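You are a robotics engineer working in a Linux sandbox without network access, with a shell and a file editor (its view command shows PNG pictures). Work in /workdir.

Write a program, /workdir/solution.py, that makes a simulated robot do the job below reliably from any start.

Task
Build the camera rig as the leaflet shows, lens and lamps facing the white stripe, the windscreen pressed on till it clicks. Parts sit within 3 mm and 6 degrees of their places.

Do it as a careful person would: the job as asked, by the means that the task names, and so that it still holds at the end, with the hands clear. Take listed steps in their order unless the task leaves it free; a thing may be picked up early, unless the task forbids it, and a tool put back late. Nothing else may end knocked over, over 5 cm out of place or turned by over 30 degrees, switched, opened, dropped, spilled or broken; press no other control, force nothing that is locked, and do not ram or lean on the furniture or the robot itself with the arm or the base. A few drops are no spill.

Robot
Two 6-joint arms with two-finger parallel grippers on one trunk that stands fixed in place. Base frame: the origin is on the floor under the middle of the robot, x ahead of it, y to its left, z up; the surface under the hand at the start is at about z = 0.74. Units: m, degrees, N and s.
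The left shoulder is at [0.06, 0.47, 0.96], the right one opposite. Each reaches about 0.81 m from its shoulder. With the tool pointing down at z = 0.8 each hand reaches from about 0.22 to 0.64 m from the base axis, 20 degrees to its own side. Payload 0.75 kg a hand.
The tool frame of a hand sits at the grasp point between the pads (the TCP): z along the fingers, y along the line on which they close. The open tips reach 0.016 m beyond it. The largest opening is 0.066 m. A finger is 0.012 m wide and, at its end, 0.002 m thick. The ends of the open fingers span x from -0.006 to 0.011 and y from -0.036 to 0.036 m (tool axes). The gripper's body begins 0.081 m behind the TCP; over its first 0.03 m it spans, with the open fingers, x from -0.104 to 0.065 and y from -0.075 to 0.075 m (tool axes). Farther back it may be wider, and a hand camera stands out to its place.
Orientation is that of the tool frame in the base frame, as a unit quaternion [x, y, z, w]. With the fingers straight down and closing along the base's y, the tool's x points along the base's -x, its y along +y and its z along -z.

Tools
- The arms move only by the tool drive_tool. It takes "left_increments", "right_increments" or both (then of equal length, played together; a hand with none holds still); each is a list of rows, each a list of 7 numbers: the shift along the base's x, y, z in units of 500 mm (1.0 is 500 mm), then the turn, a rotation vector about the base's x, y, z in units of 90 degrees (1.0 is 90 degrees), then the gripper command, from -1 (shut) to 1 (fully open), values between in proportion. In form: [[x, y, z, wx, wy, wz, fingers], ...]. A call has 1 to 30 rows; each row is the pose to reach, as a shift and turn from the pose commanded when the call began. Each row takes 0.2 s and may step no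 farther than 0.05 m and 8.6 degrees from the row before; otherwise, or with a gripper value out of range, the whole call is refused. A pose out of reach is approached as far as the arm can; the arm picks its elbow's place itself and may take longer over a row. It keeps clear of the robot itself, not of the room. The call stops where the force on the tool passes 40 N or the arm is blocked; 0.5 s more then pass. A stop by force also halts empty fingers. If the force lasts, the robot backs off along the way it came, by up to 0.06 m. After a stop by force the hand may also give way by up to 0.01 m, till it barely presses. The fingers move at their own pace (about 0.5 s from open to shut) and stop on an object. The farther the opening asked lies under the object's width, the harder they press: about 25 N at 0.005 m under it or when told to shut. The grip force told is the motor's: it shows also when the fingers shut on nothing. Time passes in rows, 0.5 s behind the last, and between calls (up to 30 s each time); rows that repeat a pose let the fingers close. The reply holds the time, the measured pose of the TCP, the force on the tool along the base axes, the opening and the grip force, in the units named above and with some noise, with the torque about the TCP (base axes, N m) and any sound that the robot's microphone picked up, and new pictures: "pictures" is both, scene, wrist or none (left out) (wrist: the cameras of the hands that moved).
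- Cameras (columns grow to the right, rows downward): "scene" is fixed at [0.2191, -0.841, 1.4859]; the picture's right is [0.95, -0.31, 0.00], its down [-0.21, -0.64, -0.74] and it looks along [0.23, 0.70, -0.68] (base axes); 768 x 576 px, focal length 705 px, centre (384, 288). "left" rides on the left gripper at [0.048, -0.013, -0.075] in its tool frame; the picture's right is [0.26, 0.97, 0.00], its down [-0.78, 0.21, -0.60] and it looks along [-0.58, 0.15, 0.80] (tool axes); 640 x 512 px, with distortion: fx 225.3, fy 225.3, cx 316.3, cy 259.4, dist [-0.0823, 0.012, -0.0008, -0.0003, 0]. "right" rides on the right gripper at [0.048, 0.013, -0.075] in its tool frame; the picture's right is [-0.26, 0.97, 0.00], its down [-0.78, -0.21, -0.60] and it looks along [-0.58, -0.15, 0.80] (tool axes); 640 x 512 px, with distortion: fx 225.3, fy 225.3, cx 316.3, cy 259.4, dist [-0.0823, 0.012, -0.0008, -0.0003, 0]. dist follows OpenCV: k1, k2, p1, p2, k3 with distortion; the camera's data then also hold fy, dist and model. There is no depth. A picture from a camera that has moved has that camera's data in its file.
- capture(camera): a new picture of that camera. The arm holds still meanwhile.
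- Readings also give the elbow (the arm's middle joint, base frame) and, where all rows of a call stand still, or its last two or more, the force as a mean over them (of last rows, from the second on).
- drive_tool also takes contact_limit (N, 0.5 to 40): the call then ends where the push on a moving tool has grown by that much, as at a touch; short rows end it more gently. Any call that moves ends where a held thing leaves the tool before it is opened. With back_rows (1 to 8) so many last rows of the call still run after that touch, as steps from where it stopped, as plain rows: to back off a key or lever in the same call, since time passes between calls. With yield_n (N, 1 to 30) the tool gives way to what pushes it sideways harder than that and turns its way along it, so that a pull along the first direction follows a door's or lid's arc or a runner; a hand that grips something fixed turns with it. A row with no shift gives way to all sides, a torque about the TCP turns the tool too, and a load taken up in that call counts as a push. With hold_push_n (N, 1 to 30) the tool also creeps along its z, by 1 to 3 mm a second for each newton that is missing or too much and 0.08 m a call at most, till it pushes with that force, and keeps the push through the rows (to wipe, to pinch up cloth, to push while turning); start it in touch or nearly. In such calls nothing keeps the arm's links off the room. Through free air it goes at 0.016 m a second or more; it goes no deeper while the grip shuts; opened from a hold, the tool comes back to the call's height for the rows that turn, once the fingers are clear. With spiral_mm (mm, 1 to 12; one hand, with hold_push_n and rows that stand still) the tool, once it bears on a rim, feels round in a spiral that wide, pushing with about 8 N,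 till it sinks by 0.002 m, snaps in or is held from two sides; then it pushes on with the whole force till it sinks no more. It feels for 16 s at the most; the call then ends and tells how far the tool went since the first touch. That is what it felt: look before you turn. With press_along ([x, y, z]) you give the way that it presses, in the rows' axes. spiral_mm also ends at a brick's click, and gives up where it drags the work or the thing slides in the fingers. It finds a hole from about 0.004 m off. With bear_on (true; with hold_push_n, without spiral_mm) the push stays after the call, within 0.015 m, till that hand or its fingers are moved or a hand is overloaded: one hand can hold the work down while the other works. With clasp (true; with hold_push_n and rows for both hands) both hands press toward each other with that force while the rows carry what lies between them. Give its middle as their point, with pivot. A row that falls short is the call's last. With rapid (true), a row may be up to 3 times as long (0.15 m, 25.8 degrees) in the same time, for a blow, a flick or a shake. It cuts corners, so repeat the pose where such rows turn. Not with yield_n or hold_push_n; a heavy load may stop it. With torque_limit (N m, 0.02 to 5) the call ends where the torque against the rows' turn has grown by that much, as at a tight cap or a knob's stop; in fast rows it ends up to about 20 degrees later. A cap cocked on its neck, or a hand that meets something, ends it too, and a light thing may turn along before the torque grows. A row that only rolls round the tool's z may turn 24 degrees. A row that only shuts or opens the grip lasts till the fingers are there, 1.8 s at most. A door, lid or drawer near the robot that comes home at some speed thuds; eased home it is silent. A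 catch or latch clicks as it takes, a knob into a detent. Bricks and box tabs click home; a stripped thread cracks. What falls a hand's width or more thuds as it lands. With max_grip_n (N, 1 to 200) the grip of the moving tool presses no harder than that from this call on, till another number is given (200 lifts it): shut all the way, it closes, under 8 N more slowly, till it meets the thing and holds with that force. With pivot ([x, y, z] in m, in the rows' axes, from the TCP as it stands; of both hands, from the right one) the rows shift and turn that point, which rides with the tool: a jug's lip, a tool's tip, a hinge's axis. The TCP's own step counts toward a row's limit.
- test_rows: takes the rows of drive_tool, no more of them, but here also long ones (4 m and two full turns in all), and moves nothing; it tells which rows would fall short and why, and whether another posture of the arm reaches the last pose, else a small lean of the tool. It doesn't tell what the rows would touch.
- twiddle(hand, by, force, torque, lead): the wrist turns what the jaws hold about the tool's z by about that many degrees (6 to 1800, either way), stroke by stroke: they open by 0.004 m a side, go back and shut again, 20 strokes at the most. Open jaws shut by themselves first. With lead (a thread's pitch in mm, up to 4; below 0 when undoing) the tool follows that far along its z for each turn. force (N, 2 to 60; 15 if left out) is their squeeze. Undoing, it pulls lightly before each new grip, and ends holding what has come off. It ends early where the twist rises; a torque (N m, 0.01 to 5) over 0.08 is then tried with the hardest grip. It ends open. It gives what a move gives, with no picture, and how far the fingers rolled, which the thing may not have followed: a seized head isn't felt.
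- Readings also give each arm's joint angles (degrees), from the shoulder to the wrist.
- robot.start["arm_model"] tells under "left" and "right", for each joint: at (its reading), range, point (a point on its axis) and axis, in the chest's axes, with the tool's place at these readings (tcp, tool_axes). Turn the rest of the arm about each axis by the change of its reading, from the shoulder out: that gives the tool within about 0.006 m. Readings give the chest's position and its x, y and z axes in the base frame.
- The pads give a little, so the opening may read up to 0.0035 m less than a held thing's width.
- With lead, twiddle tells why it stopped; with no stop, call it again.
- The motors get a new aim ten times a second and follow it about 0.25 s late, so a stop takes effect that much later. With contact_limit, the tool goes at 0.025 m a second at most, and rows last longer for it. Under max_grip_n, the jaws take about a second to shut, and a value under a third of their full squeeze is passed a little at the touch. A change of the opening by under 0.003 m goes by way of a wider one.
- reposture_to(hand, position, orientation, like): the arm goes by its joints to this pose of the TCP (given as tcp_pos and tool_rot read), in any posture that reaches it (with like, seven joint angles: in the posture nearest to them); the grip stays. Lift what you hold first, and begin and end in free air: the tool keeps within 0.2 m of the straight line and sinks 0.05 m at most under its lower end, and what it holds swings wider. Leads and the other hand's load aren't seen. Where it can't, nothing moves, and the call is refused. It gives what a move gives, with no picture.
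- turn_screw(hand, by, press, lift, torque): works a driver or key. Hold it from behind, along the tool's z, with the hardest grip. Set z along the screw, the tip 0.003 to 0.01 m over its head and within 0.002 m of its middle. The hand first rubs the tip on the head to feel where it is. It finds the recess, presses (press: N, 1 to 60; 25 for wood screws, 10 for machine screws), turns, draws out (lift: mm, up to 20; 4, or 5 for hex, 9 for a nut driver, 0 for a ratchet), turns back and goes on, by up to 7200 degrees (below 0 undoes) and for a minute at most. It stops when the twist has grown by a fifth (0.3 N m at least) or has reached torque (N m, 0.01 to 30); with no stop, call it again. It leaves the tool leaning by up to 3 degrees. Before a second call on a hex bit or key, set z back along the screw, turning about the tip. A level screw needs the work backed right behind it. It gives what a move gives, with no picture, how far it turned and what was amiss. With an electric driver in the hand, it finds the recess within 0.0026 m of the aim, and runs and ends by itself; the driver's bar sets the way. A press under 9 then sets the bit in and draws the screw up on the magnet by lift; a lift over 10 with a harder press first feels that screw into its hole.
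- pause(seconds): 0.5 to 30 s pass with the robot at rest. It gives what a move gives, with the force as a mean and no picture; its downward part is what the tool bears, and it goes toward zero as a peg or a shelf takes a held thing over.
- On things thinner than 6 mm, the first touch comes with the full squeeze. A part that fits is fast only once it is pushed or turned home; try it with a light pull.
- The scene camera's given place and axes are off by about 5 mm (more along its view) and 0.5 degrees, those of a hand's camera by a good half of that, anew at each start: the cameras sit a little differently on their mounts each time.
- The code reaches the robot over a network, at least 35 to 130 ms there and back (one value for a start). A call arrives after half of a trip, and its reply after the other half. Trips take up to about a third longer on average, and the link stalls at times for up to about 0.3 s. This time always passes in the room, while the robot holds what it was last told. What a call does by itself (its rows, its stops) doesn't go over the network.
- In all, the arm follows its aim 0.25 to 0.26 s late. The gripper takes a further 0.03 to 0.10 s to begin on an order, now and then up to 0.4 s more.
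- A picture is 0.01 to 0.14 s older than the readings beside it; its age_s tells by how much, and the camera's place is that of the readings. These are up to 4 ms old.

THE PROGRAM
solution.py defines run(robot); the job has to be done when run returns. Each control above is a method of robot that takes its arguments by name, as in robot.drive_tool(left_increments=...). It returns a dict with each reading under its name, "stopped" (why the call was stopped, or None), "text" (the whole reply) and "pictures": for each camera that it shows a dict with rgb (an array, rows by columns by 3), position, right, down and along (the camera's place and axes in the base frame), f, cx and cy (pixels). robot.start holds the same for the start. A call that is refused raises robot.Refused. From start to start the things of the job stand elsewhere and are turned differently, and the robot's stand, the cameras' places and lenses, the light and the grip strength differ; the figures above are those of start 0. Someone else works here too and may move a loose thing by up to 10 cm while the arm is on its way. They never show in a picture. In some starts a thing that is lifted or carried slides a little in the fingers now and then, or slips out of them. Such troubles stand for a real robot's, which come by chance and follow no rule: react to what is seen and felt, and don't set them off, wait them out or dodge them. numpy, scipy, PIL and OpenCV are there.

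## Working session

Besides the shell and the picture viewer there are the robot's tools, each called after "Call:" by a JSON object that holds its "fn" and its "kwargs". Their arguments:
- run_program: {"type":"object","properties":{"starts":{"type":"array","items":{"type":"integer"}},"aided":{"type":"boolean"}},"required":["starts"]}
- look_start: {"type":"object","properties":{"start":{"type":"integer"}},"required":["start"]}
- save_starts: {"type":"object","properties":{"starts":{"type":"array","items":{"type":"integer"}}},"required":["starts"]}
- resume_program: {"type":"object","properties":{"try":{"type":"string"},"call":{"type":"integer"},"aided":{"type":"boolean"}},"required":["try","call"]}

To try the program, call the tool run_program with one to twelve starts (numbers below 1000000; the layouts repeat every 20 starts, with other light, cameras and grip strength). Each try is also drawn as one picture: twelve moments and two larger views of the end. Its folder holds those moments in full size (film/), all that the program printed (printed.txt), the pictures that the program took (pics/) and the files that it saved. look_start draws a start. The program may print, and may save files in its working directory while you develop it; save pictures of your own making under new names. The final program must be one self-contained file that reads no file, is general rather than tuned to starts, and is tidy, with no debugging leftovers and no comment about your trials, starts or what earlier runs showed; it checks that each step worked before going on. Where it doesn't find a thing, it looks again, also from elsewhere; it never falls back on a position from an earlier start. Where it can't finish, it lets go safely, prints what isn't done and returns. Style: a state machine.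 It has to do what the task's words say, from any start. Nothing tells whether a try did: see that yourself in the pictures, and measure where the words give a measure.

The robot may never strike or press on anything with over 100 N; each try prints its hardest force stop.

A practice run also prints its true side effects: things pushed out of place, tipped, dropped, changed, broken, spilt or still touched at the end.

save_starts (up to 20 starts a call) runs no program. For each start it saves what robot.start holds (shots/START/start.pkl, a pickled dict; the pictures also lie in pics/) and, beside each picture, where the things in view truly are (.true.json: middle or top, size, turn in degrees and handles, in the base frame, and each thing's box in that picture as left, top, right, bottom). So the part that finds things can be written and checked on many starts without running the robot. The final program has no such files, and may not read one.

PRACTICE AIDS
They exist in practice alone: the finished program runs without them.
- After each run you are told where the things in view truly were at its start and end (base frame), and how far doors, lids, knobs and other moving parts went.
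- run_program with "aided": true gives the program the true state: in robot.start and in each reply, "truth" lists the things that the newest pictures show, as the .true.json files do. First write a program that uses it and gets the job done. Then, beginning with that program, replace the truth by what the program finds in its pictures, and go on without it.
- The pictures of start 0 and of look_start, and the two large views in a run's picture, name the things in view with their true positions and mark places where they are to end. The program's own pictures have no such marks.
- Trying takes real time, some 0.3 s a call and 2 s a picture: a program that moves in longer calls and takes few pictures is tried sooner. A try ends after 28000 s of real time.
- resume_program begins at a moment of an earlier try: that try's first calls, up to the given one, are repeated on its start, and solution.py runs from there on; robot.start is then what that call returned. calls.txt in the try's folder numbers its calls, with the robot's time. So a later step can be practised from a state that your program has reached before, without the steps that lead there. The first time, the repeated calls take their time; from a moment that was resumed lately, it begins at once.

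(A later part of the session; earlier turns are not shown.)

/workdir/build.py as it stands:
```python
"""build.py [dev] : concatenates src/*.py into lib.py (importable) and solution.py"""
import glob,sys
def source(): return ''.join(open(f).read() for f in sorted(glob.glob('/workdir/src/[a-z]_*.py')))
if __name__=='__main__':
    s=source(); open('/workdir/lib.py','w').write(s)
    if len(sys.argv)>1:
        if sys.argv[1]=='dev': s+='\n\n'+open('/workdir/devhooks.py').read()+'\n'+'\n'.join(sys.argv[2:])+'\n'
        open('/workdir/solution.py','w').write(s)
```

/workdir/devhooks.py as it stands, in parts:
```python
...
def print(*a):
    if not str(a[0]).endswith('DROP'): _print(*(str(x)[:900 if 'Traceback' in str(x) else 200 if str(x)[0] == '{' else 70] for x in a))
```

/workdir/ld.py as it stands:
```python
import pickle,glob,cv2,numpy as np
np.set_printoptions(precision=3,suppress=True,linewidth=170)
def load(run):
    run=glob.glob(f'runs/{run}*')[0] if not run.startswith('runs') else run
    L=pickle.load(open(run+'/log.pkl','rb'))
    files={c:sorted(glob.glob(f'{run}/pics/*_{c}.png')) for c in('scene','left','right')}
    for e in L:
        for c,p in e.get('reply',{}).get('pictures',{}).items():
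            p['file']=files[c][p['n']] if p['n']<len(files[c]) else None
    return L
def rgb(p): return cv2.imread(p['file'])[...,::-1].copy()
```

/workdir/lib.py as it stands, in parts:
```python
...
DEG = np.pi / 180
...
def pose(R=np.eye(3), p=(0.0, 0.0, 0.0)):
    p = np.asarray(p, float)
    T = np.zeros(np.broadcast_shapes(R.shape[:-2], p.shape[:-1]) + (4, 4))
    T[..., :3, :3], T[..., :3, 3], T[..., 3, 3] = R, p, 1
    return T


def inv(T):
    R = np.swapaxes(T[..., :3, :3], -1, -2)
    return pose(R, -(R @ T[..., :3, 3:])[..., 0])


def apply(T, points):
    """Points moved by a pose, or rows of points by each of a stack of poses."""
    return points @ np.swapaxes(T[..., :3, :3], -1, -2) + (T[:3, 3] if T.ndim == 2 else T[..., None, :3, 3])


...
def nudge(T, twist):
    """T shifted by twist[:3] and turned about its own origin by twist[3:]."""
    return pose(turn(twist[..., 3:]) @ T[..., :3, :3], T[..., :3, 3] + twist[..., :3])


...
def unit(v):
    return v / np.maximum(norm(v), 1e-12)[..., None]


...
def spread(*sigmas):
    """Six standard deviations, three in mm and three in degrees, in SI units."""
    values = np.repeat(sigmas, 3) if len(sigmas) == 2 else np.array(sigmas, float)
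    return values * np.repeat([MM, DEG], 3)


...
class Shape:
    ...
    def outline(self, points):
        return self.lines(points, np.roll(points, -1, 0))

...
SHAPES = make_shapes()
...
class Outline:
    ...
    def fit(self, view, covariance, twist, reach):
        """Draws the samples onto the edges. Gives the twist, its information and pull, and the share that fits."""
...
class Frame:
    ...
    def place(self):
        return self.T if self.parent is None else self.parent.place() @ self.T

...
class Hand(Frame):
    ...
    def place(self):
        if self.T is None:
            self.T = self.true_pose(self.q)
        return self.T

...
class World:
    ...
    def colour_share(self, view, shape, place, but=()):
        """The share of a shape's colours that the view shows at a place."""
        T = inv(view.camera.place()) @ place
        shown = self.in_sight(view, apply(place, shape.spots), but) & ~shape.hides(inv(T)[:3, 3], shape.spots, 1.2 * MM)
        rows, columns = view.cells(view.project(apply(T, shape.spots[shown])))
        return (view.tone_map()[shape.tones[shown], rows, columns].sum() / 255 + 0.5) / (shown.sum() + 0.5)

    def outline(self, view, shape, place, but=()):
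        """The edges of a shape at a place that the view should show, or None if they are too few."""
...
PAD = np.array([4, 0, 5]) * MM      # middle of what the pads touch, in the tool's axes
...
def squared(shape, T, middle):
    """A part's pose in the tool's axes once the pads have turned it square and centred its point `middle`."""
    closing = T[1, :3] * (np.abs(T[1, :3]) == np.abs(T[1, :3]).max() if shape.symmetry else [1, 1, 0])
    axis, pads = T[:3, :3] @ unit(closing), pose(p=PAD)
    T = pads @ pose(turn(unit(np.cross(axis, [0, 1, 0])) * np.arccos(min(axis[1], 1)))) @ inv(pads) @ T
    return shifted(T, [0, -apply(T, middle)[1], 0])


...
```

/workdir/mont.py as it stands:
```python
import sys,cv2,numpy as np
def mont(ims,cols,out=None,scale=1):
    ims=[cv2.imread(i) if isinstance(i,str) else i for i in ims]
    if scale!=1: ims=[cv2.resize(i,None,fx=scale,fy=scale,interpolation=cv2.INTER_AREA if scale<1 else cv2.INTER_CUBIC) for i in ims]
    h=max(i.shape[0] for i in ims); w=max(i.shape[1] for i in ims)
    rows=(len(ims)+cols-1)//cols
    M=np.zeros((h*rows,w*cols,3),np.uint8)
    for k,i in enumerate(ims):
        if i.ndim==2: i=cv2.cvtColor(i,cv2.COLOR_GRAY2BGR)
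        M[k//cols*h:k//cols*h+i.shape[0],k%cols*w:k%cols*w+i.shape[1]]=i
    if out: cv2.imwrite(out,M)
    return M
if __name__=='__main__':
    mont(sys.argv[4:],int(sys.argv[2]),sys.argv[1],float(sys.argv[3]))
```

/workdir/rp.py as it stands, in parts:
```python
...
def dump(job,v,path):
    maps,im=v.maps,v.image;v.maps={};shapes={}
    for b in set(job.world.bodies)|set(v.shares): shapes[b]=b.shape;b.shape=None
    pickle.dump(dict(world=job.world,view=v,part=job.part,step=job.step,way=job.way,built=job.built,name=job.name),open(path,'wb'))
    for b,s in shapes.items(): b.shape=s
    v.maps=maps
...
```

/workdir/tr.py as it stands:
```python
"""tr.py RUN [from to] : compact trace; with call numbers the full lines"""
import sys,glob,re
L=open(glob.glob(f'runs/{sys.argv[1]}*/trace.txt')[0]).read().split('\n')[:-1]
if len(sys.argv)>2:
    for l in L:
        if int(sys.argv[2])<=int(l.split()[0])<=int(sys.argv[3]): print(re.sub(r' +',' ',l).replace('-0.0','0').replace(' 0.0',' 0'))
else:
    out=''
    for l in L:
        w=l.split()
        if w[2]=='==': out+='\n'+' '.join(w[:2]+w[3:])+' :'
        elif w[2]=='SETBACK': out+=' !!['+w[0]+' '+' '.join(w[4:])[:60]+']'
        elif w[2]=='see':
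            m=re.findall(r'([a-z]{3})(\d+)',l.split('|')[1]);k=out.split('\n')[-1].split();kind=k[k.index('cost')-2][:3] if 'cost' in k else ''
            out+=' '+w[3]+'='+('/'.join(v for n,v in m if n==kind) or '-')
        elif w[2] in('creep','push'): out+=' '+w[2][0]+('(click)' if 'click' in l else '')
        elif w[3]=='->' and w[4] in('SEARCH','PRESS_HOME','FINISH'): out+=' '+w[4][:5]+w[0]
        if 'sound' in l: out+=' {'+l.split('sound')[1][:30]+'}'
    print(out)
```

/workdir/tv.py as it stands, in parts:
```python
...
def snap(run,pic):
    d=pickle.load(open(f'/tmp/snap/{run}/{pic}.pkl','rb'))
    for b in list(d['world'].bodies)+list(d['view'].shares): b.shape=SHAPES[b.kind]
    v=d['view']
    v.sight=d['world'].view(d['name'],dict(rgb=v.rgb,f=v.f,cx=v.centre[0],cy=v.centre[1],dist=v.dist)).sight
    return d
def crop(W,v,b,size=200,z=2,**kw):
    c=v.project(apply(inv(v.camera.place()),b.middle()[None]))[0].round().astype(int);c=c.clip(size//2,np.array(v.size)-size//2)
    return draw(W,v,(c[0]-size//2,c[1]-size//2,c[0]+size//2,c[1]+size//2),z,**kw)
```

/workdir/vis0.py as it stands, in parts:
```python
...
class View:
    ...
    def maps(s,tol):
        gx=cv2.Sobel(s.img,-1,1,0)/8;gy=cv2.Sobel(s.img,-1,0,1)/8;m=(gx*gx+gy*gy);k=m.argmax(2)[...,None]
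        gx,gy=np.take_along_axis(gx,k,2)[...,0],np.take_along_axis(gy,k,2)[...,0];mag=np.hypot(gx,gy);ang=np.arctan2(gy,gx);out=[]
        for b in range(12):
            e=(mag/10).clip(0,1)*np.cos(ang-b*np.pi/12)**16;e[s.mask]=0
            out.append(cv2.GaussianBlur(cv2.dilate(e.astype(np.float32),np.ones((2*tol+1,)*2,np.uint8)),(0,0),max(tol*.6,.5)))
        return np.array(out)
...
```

View /workdir/v/a.png

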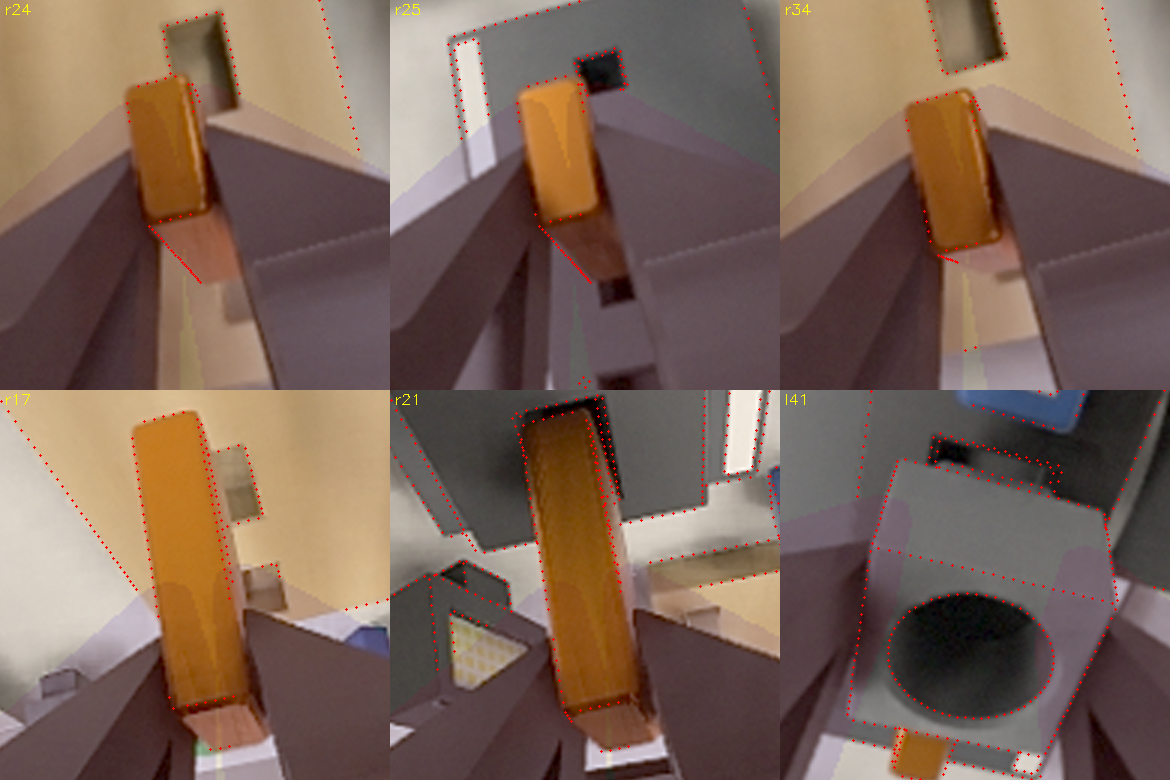

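```bash
cd /workdir; export OMP_NUM_THREADS=1 OPENBLAS_NUM_THREADS=1; cat > w1.py <<'E'
"""w1.py RUNS : per picture with the part at work: share, colour share, free in-hand fit with old mask / new mask -> /tmp/w1.pkl"""
from tv import *
import sys,re
out=[]
for run in sys.argv[1:]:
    for f in sorted(glob.glob(f'/tmp/snap/{run}/[lr]*.pkl'),key=os.path.getmtime):
        n=os.path.basename(f)[:-4]
        if n=='log': continue
        d=snap(run,n);W,v,b=d['world'],d['view'],d['part']
        if b is None or b not in W.bodies: continue
        hand=W.hands[d['name']];held=b.parent is hand
        phase='held' if held else 'seat' if d['step'] and b.parent is not None and b.parent is d['built'].get(d['step'].host) else 'loose'
        row=dict(run=run,n=n,kind=b.kind,phase=phase,share=v.shares.get(b),colour=W.colour_share(v,b.shape,b.place(),[b]),width=W.openings[d['name']])
        if held:
            for tag in 'new','old':
                if tag=='old': v.sight[v.sight==1]=0;v.maps.clear()
                o=W.outline(v,b.shape,b.place(),[b])
                if o is None: continue
                tw,_,_,s=o.fit(v,np.diag(spread(2.,3.)**2),np.zeros(6),2)
                c=v.camera.place()@pose(p=o.pivot);T=inv(hand.place())@c@nudge(np.eye(4),tw)@inv(c)@b.place()
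                row[tag]=(s,len(o.points),T)
        out.append(row)
pickle.dump(out,open('/tmp/w1.pkl','wb'));print(len(out))
E
sleep 560; ls /tmp/snap | grep 019
```

```text
019_start142
019_start143
019_start144
019_start145
019_start146
019_start148
019_start149
019_start150
019_start151
019_start153
019_start155
019_start157
```

```bash
sleep 540; ls /tmp/snap | grep 019; pgrep -f rp.py | wc -l; tail -qn1 /tmp/rp_*.txt | cut -c1-100
```

```text
019_start142
019_start143
019_start144
019_start145
019_start146
019_start148
019_start149
019_start150
019_start151
019_start153
019_start155
019_start157
0
clock 686 calls 324 real 181 cpu 153 mem 298 {'riser': 1, 'right lamp': 1}
clock 592 calls 307 real 170 cpu 142 mem 300 {'right lamp': 1, 'right battery': 1}
clock 556 calls 260 real 119 cpu 115 mem 299 {}
clock 686 calls 354 real 134 cpu 129 mem 310 {'riser': 2, 'holder': 1, 'left filter': 1}
clock 718 calls 345 real 138 cpu 135 mem 306 {'riser': 2, 'drive': 1, 'holder': 1, 'right lamp': 1}
clock 673 calls 318 real 149 cpu 146 mem 307 {'riser': 1, 'left lamp': 1, 'right lamp': 1}
clock 692 calls 335 real 151 cpu 147 mem 300 {'riser': 1, 'remote': 1, 'left lamp': 1, 'right lamp':
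clock 647 calls 343 real 131 cpu 125 mem 301 {'right pole': 1}
clock 655 calls 347 real 138 cpu 137 mem 306 {'left lamp': 1, 'right battery': 1}
```

```bash
cd /workdir; export OMP_NUM_THREADS=1 OPENBLAS_NUM_THREADS=1; time python w1.py $(ls /tmp/snap | grep 019); cat > w2.py <<'E'
import pickle,numpy as np,collections
R=pickle.load(open('/tmp/w1.pkl','rb'));np.set_printoptions(precision=2,suppress=True,linewidth=200)
G=collections.defaultdict(list)
for r in R: G[r['kind'],r['phase']].append(r)
for k in sorted(G):
    g=G[k];s=np.array([r['share'] or 0 for r in g]);c=np.array([r['colour'] for r in g])
    print('%-11s%-6s'%k,len(g),'share',np.percentile(s,[0,5,50]),'colour',np.percentile(c,[0,5,25,50]),'low:',' '.join('%s:%s(%d,%d)'%(r['run'][-3:],r['n'],100*(r['share'] or 0),100*r['colour']) for r in sorted(g,key=lambda r:r['colour'])[:4] if r['colour']<.6))
E
python w2.py
```

```text
1335
battery    held   120 share [0.79 0.82 0.88] colour [0.62 0.8  0.83 0.96] low: 
battery    loose  62 share [0.77 0.8  0.91] colour [0.74 0.82 0.92 0.97] low: 
battery    seat   28 share [0.81 0.82 0.91] colour [1. 1. 1. 1.] low: 
camera     held   54 share [0.6  0.61 0.75] colour [0.85 0.98 1.   1.  ] low: 
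camera     loose  24 share [0.66 0.67 0.73] colour [0.89 0.93 0.96 0.98] low: 
camera     seat   12 share [0.59 0.6  0.66] colour [0.96 0.97 0.99 1.  ] low: 
drive      held   100 share [0.   0.   0.85] colour [0.58 0.64 0.71 0.8 ] low: 142:r32(91,57) 157:r29(84,58)
drive      loose  30 share [0.73 0.74 0.83] colour [0.61 0.7  0.89 0.92] low: 
drive      seat   10 share [0.64 0.65 0.8 ] colour [0.63 0.65 0.7  0.76] low: 
filter     held   73 share [0.74 0.77 0.83] colour [0.85 0.88 0.94 1.  ] low: 
filter     loose  36 share [0.71 0.71 0.76] colour [0.76 0.77 0.86 0.9 ] low: 
filter     seat   18 share [0.72 0.75 0.84] colour [0.77 0.78 0.86 0.92] low: 
holder     held   46 share [0.73 0.77 0.88] colour [0.09 0.46 0.7  0.83] low: 150:r22(91,8) 153:l43(92,42) 142:r47(88,45) 143:r43(89,46)
holder     loose  26 share [0.7  0.71 0.87] colour [0.14 0.44 0.78 0.87] low: 150:r20(89,14) 143:r42(87,42) 151:r49(73,48)
holder     seat   10 share [0.8  0.82 0.91] colour [0.66 0.66 0.73 0.89] low: 
lamp       held   94 share [0.65 0.69 0.78] colour [0.09 0.66 0.96 1.  ] low: 153:r42(81,9) 151:r80(71,46) 151:r79(70,53)
lamp       loose  64 share [0.51 0.71 0.79] colour [0.29 0.51 0.85 0.98] low: 151:r81(74,28) 151:r78(74,38) 153:r43(85,43) 143:r63(80,50)
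lamp       seat   18 share [0.57 0.61 0.74] colour [0.65 0.78 0.99 1.  ] low: 
microphone held   40 share [0.31 0.72 0.88] colour [0.45 0.77 0.9  0.97] low: 145:l45(30,45)
microphone loose  20 share [0.68 0.73 0.84] colour [0.82 0.82 0.87 0.92] low: 
microphone seat   10 share [0.48 0.59 0.86] colour [0.57 0.63 0.72 0.82] low: 145:l49(47,56)
pole       held   92 share [0.55 0.72 0.86] colour [0.45 0.51 0.59 0.66] low: 148:l72(82,45) 150:l70(86,48) 142:r62(89,49) 148:l73(87,49)
pole       loose  36 share [0.68 0.71 0.78] colour [0.82 0.83 0.85 0.87] low: 
pole       seat   18 share [0.81 0.83 0.88] colour [0.29 0.32 0.42 0.48] low: 153:l59(90,28) 142:r63(87,31) 157:r65(87,35) 143:l21(85,39)
remote     held   58 share [0.64 0.69 0.86] colour [0.12 0.19 0.54 0.63] low: 150:r13(86,11) 150:r11(82,15) 150:r10(85,16) 150:r12(86,19)
remote     loose  33 share [0.58 0.6  0.78] colour [0.65 0.69 0.82 0.92] low: 
remote     seat   12 share [0.76 0.78 0.86] colour [0.49 0.55 0.65 0.67] low: 150:r14(93,48)
riser      held   55 share [0.68 0.69 0.8 ] colour [0.37 0.71 0.73 0.76] low: 142:l10(75,37) 142:l11(72,53)
riser      loose  28 share [0.06 0.72 0.81] colour [0.48 0.57 0.75 0.77] low: 142:l9(70,47) 153:l6(6,48)
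riser      seat   12 share [0.74 0.75 0.77] colour [0.71 0.71 0.72 0.78] low: 
windscreen held   58 share [0.4  0.54 0.8 ] colour [0.8  0.82 0.86 0.92] low: 
windscreen loose  29 share [0.23 0.62 0.78] colour [0.68 0.79 0.87 0.95] low: 
windscreen seat   9 share [0.63 0.64 0.7 ] colour [0.92 0.93 0.96 0.97] low: 
real	4m7.339s
user	2m48.274s
sys	1m8.806s
```

```bash
cd /workdir; export OMP_NUM_THREADS=1 OPENBLAS_NUM_THREADS=1; cat > w3.py <<'E'
from tv import *
import collections
R=pickle.load(open('/tmp/w1.pkl','rb'));np.set_printoptions(precision=2,suppress=True,linewidth=200)
G=collections.defaultdict(list)
for r in R:
    if r['phase']=='held' and 'new' in r and 'old' in r and not r['run'].endswith('145'): G[r['kind'],int(round(r['width']*1e3/4))*4].append(r)
def off(kind,T):
    s=SHAPES[kind];a=np.abs(T[1,:3]).argmax()
    ax=T[:3,a]*np.sign(T[1,a]) if s.symmetry else unit(T[:3,:3]@(T[1,:3]*[1,1,0]))
    p=apply(inv(T),PAD);p[a]=0
    if not s.symmetry: p[:2]=0
    return np.r_[apply(T,p)[1]*1e3,ax[2]/DEG,ax[0]/DEG]
for k in sorted(G):
    g=G[k];line='%-11s%3d n%3d'%(*k,len(g))
    for tag in 'old','new':
        o=np.array([off(k[0],r[tag][2]) for r in g])
        d=np.array([(apply(a[tag][2],np.zeros(3))-apply(b[tag][2],np.zeros(3)))*1e3 for a,b in zip(g,g[1:]) if a['run']==b['run'] and abs(int(a['n'][1:])-int(b['n'][1:]))==1] or np.zeros((1,3)))
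        line+=' |%s s%.2f n%3d rms %s foot %s'%(tag,np.median([r[tag][0] for r in g]),np.median([r[tag][1] for r in g]),np.sqrt(np.median(o**2,0))*1.5,np.median(np.abs(d),0))
    print(line)
E
python w3.py; sed -n 90,101p src/a_geometry*
```

```text
battery     12 n 13 |old s0.88 n111 rms [0.26 0.82 0.72] foot [0.17 0.17 0.45] |new s0.83 n174 rms [0.26 0.95 0.74] foot [0.17 0.18 0.17]
battery     16 n 21 |old s0.86 n106 rms [0.53 0.59 0.57] foot [0.16 0.2  0.33] |new s0.82 n166 rms [0.51 0.53 0.59] foot [0.16 0.21 0.38]
battery     32 n 80 |old s0.90 n120 rms [0.1  0.42 0.37] foot [0.2  0.09 0.27] |new s0.88 n149 rms [0.11 0.42 0.36] foot [0.17 0.09 0.14]
camera      40 n 46 |old s0.74 n537 rms [0.19 0.43 0.33] foot [0.05 0.03 0.03] |new s0.74 n593 rms [0.2  0.5  0.32] foot [0.03 0.03 0.02]
camera      44 n  4 |old s0.77 n504 rms [0.11 0.57 0.39] foot [0.03 0.02 0.  ] |new s0.76 n572 rms [0.12 0.59 0.39] foot [0.03 0.01 0.  ]
drive        8 n 78 |old s0.87 n 52 rms [0.48 5.83 5.03] foot [0.22 0.15 0.5 ] |new s0.85 n 84 rms [0.51 5.2  5.16] foot [0.23 0.18 0.42]
drive       20 n  8 |old s0.91 n 65 rms [0.78 2.19 0.36] foot [0.14 0.18 0.2 ] |new s0.85 n 91 rms [0.1  0.92 0.41] foot [0.1  0.17 0.12]
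filter      28 n 73 |old s0.83 n134 rms [0.21 0.8  0.41] foot [0.12 0.06 0.12] |new s0.82 n167 rms [0.22 0.76 0.39] foot [0.12 0.06 0.13]
holder      28 n 42 |old s0.89 n123 rms [0.11 0.95 0.85] foot [0.15 0.09 0.14] |new s0.86 n205 rms [0.11 0.69 0.85] foot [0.1  0.05 0.07]
lamp        36 n 94 |old s0.78 n554 rms [0.09 0.45 0.22] foot [0.07 0.11 0.04] |new s0.77 n682 rms [0.09 0.45 0.22] foot [0.06 0.1  0.04]
microphone  20 n 36 |old s0.89 n 97 rms [0.24 0.42 0.21] foot [0.16 0.06 0.1 ] |new s0.83 n164 rms [0.29 0.38 0.19] foot [0.15 0.08 0.11]
pole        16 n 92 |old s0.87 n103 rms [0.79 1.14 0.69] foot [0.14 0.1  0.19] |new s0.80 n173 rms [0.69 0.91 0.78] foot [0.14 0.1  0.25]
remote      12 n  4 |old s0.80 n 55 rms [1.02 2.7  0.91] foot [0.22 0.05 0.4 ] |new s0.67 n115 rms [1.05 2.47 1.44] foot [0.75 0.06 0.98]
remote      28 n 48 |old s0.86 n110 rms [0.25 0.78 0.6 ] foot [0.07 0.05 0.12] |new s0.82 n168 rms [0.19 0.8  0.68] foot [0.06 0.03 0.15]
riser       36 n 26 |old s0.76 n219 rms [0.31 1.13 0.44] foot [0.1  0.23 0.24] |new s0.75 n275 rms [0.26 1.12 0.47] foot [0.14 0.25 0.17]
riser       48 n 25 |old s0.83 n212 rms [0.37 1.77 0.37] foot [0.11 0.09 0.22] |new s0.81 n252 rms [0.31 1.6  0.31] foot [0.11 0.06 0.23]
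windscreen  32 n  5 |old s0.89 n153 rms [0.05 0.63 0.53] foot [0.12 0.04 0.1 ] |new s0.83 n229 rms [0.21 0.75 0.64] foot [0.14 0.05 0.11]
windscreen  36 n 35 |old s0.69 n150 rms [0.14 0.92 0.38] foot [0.08 0.03 0.06] |new s0.67 n246 rms [0.14 0.94 0.35] foot [0.08 0.03 0.07]
    """The twist that nudges B to A."""
    return np.r_[A[:3, 3] - B[:3, 3], Rotation.from_matrix(A[:3, :3] @ B[:3, :3].T).as_rotvec()]


def lever(R, origin):
    """Maps a twist about origin, in the axes R, to a twist about the base frame's origin."""
    M = np.zeros((6, 6))
    M[:3, :3] = M[3:, 3:] = R
    M[:3, 3:] = np.cross(origin, R.T).T
    return M
```

```bash
cd /workdir; export OMP_NUM_THREADS=1 OPENBLAS_NUM_THREADS=1; cat >> w3.py <<'E'
for k in (('drive',8),('remote',12),('pole',16),('riser',48)):
    H=collections.defaultdict(list)
    for r in G[k]: H[r['run'][-3:],int(r['n'][1:])//12].append(np.r_[off(k[0],r['new'][2]),r['new'][2][:3,2]])
    print(k,*[f'{h} {len(v)} {np.median(v,0).round(1)}' for h,v in list(H.items())[:14]],sep='\n')
E
python w3.py | tail -n +19; cat > w4.py <<'E'
from tv import *
import sys
ims=[]
for run,n in (('019_start149','r17'),('019_start149','r19'),('019_start149','r83')):
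  for sq in 0,1:
    d=snap(run,n);W,v,b=d['world'],d['view'],d['part']
    if sq: b.T=squared(b.shape,b.T,apply(inv(b.T),PAD)*[1,0,1])
    ims.append(crop(W,v,b,120,5,mask=False,bodies=[b])[:,130:-130])
mont([ims[i] for i in (0,2,4,1,3,5)],3,'v/a.png')
E
python w4.py
```

```text
('drive', 8)
('143', 2) 4 [ 0.1  0.4 -1.2 -0.4 -0.  -0.9]
('144', 2) 4 [ 0.6  0.7 -0.5 -0.4  0.  -0.9]
('148', 2) 4 [-0.3  1.2 -1.6 -0.5  0.  -0.9]
('149', 1) 7 [-0.5  4.6 -5.2 -0.6  0.  -0.8]
('149', 2) 12 [-0.4  4.5 -4.7 -0.6  0.  -0.8]
('149', 3) 12 [ 0.   4.3 -3.5 -0.6  0.  -0.8]
('149', 4) 9 [-0.5  4.5 -4.9 -0.6  0.  -0.8]
('150', 1) 2 [ 0.6  1.2  0.5 -0.2  0.  -1. ]
('151', 2) 3 [-0.4 -0.6 -1.5 -0.3 -0.  -0.9]
('151', 3) 1 [-0.5 -0.9 -2.3 -0.4 -0.  -0.9]
('153', 1) 4 [ 0.2 -0.6  0.2 -0.5 -0.  -0.9]
('155', 1) 2 [-0.  -2.4  3.7 -0.4 -0.  -0.9]
('155', 2) 6 [-0.4 -3.2  3.7 -0.4 -0.  -0.9]
('157', 1) 2 [-0.1  4.2 -3.6 -0.5  0.  -0.9]
('remote', 12)
('146', 0) 4 [-0.7 -1.6 -1.  -0.5 -0.  -0.9]
('pole', 16)
('142', 1) 2 [ 0.1  0.5  0.1 -0.4  0.  -0.9]
('142', 2) 2 [ 0.7  1.6 -1.3 -0.4  0.  -0.9]
('142', 4) 1 [ 1.   0.2 -0.3 -0.1  0.  -1. ]
('142', 5) 3 [-0.2 -0.9  0.2 -0.2 -0.  -1. ]
('143', 1) 6 [-0.4  0.6 -1.2 -0.2  0.  -1. ]
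('143', 4) 3 [ 0.2 -0.8  0.  -0.2 -0.  -1. ]
('143', 5) 1 [ 0.  -1.   0.3 -0.2 -0.  -1. ]
('144', 1) 4 [ 0.4  0.9  0.2 -0.2  0.  -1. ]
('144', 4) 3 [-0.3 -1.   1.2 -0.2 -0.  -1. ]
('144', 5) 1 [-0.3 -0.9  0.8 -0.2 -0.  -1. ]
('148', 5) 4 [-0.7  0.3 -1.4 -0.2  0.  -1. ]
('148', 6) 2 [ 0.1  0.1  0.2 -0.2  0.  -1. ]
('148', 1) 1 [-0.6 -0.6 -0.4 -0.5 -0.  -0.8]
('148', 2) 5 [ 0.3 -0.5  0.6 -0.5 -0.  -0.9]
('riser', 48)
('142', 0) 2 [ 0.2  1.2 -0.3 -0.3  0.  -0.9]
('142', 1) 2 [ 0.3  1.3 -0.3 -0.3  0.  -0.9]
('144', 0) 4 [ 0.2  1.  -0.2 -0.3  0.  -0.9]
('148', 0) 4 [-0.1  0.1  0.5  0.   0.  -1. ]
('150', 1) 4 [ 0.1 -1.4  0.2 -0.2 -0.  -1. ]
('153', 0) 2 [-0.3 -1.9 -0.  -0.2 -0.  -1. ]
('153', 1) 3 [-0.4 -1.2 -0.7 -0.2 -0.  -1. ]
('155', 0) 4 [-0.1 -0.5 -0.1 -0.  -0.  -1. ]Traceback (most recent call last):
  File "/workdir/w4.py", line 6, in <module>
    d=snap(run,n);W,v,b=d['world'],d['view'],d['part']
  File "/workdir/tv.py", line 42, in snap
    d=pickle.load(open(f'/tmp/snap/{run}/{pic}.pkl','rb'))
                  ~~~~^^^^^^^^^^^^^^^^^^^^^^^^^^^^^^^^^^^
FileNotFoundError: [Errno 2] No such file or directory: '/tmp/snap/019_start149/r83.pkl'
```

View /workdir/v/a.png

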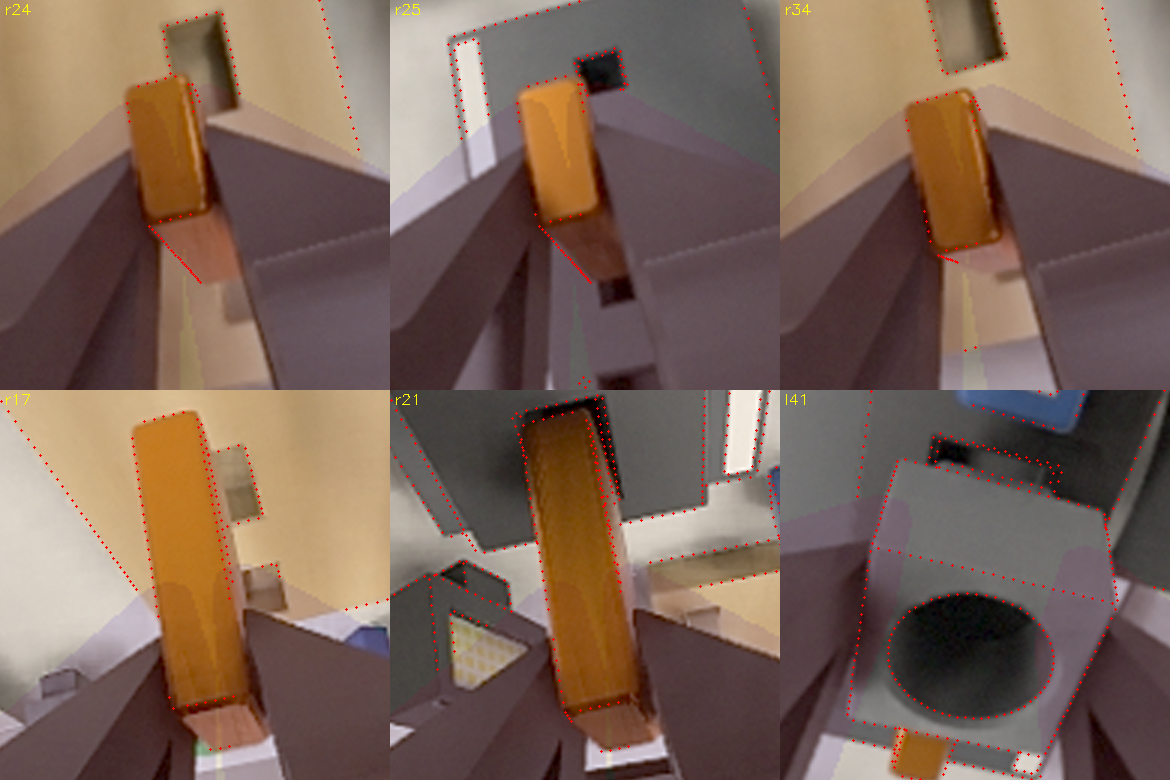

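```bash
cd /workdir; export OMP_NUM_THREADS=1 OPENBLAS_NUM_THREADS=1; ls /tmp/snap/019_start157 | tr '\n' ' ' | cut -c1-10; python tr.py 019_start157 | grep drive | cut -c1-200; sed -i "s/('019_start149','r83')/('019_start157','r22')/" w4.py; python w4.py
```

```text
l10.pkl l1
52 132 drive drive right cost 1.9 seats lean 29>30 w 10 : r20=73 r21=75 c r22=87 r23=82 r24=78 c r25=84 c c p p p r26=77 r27=64 c c c c p p r28=60 r29=84 c c c c p PRESS81 p r30=77
```

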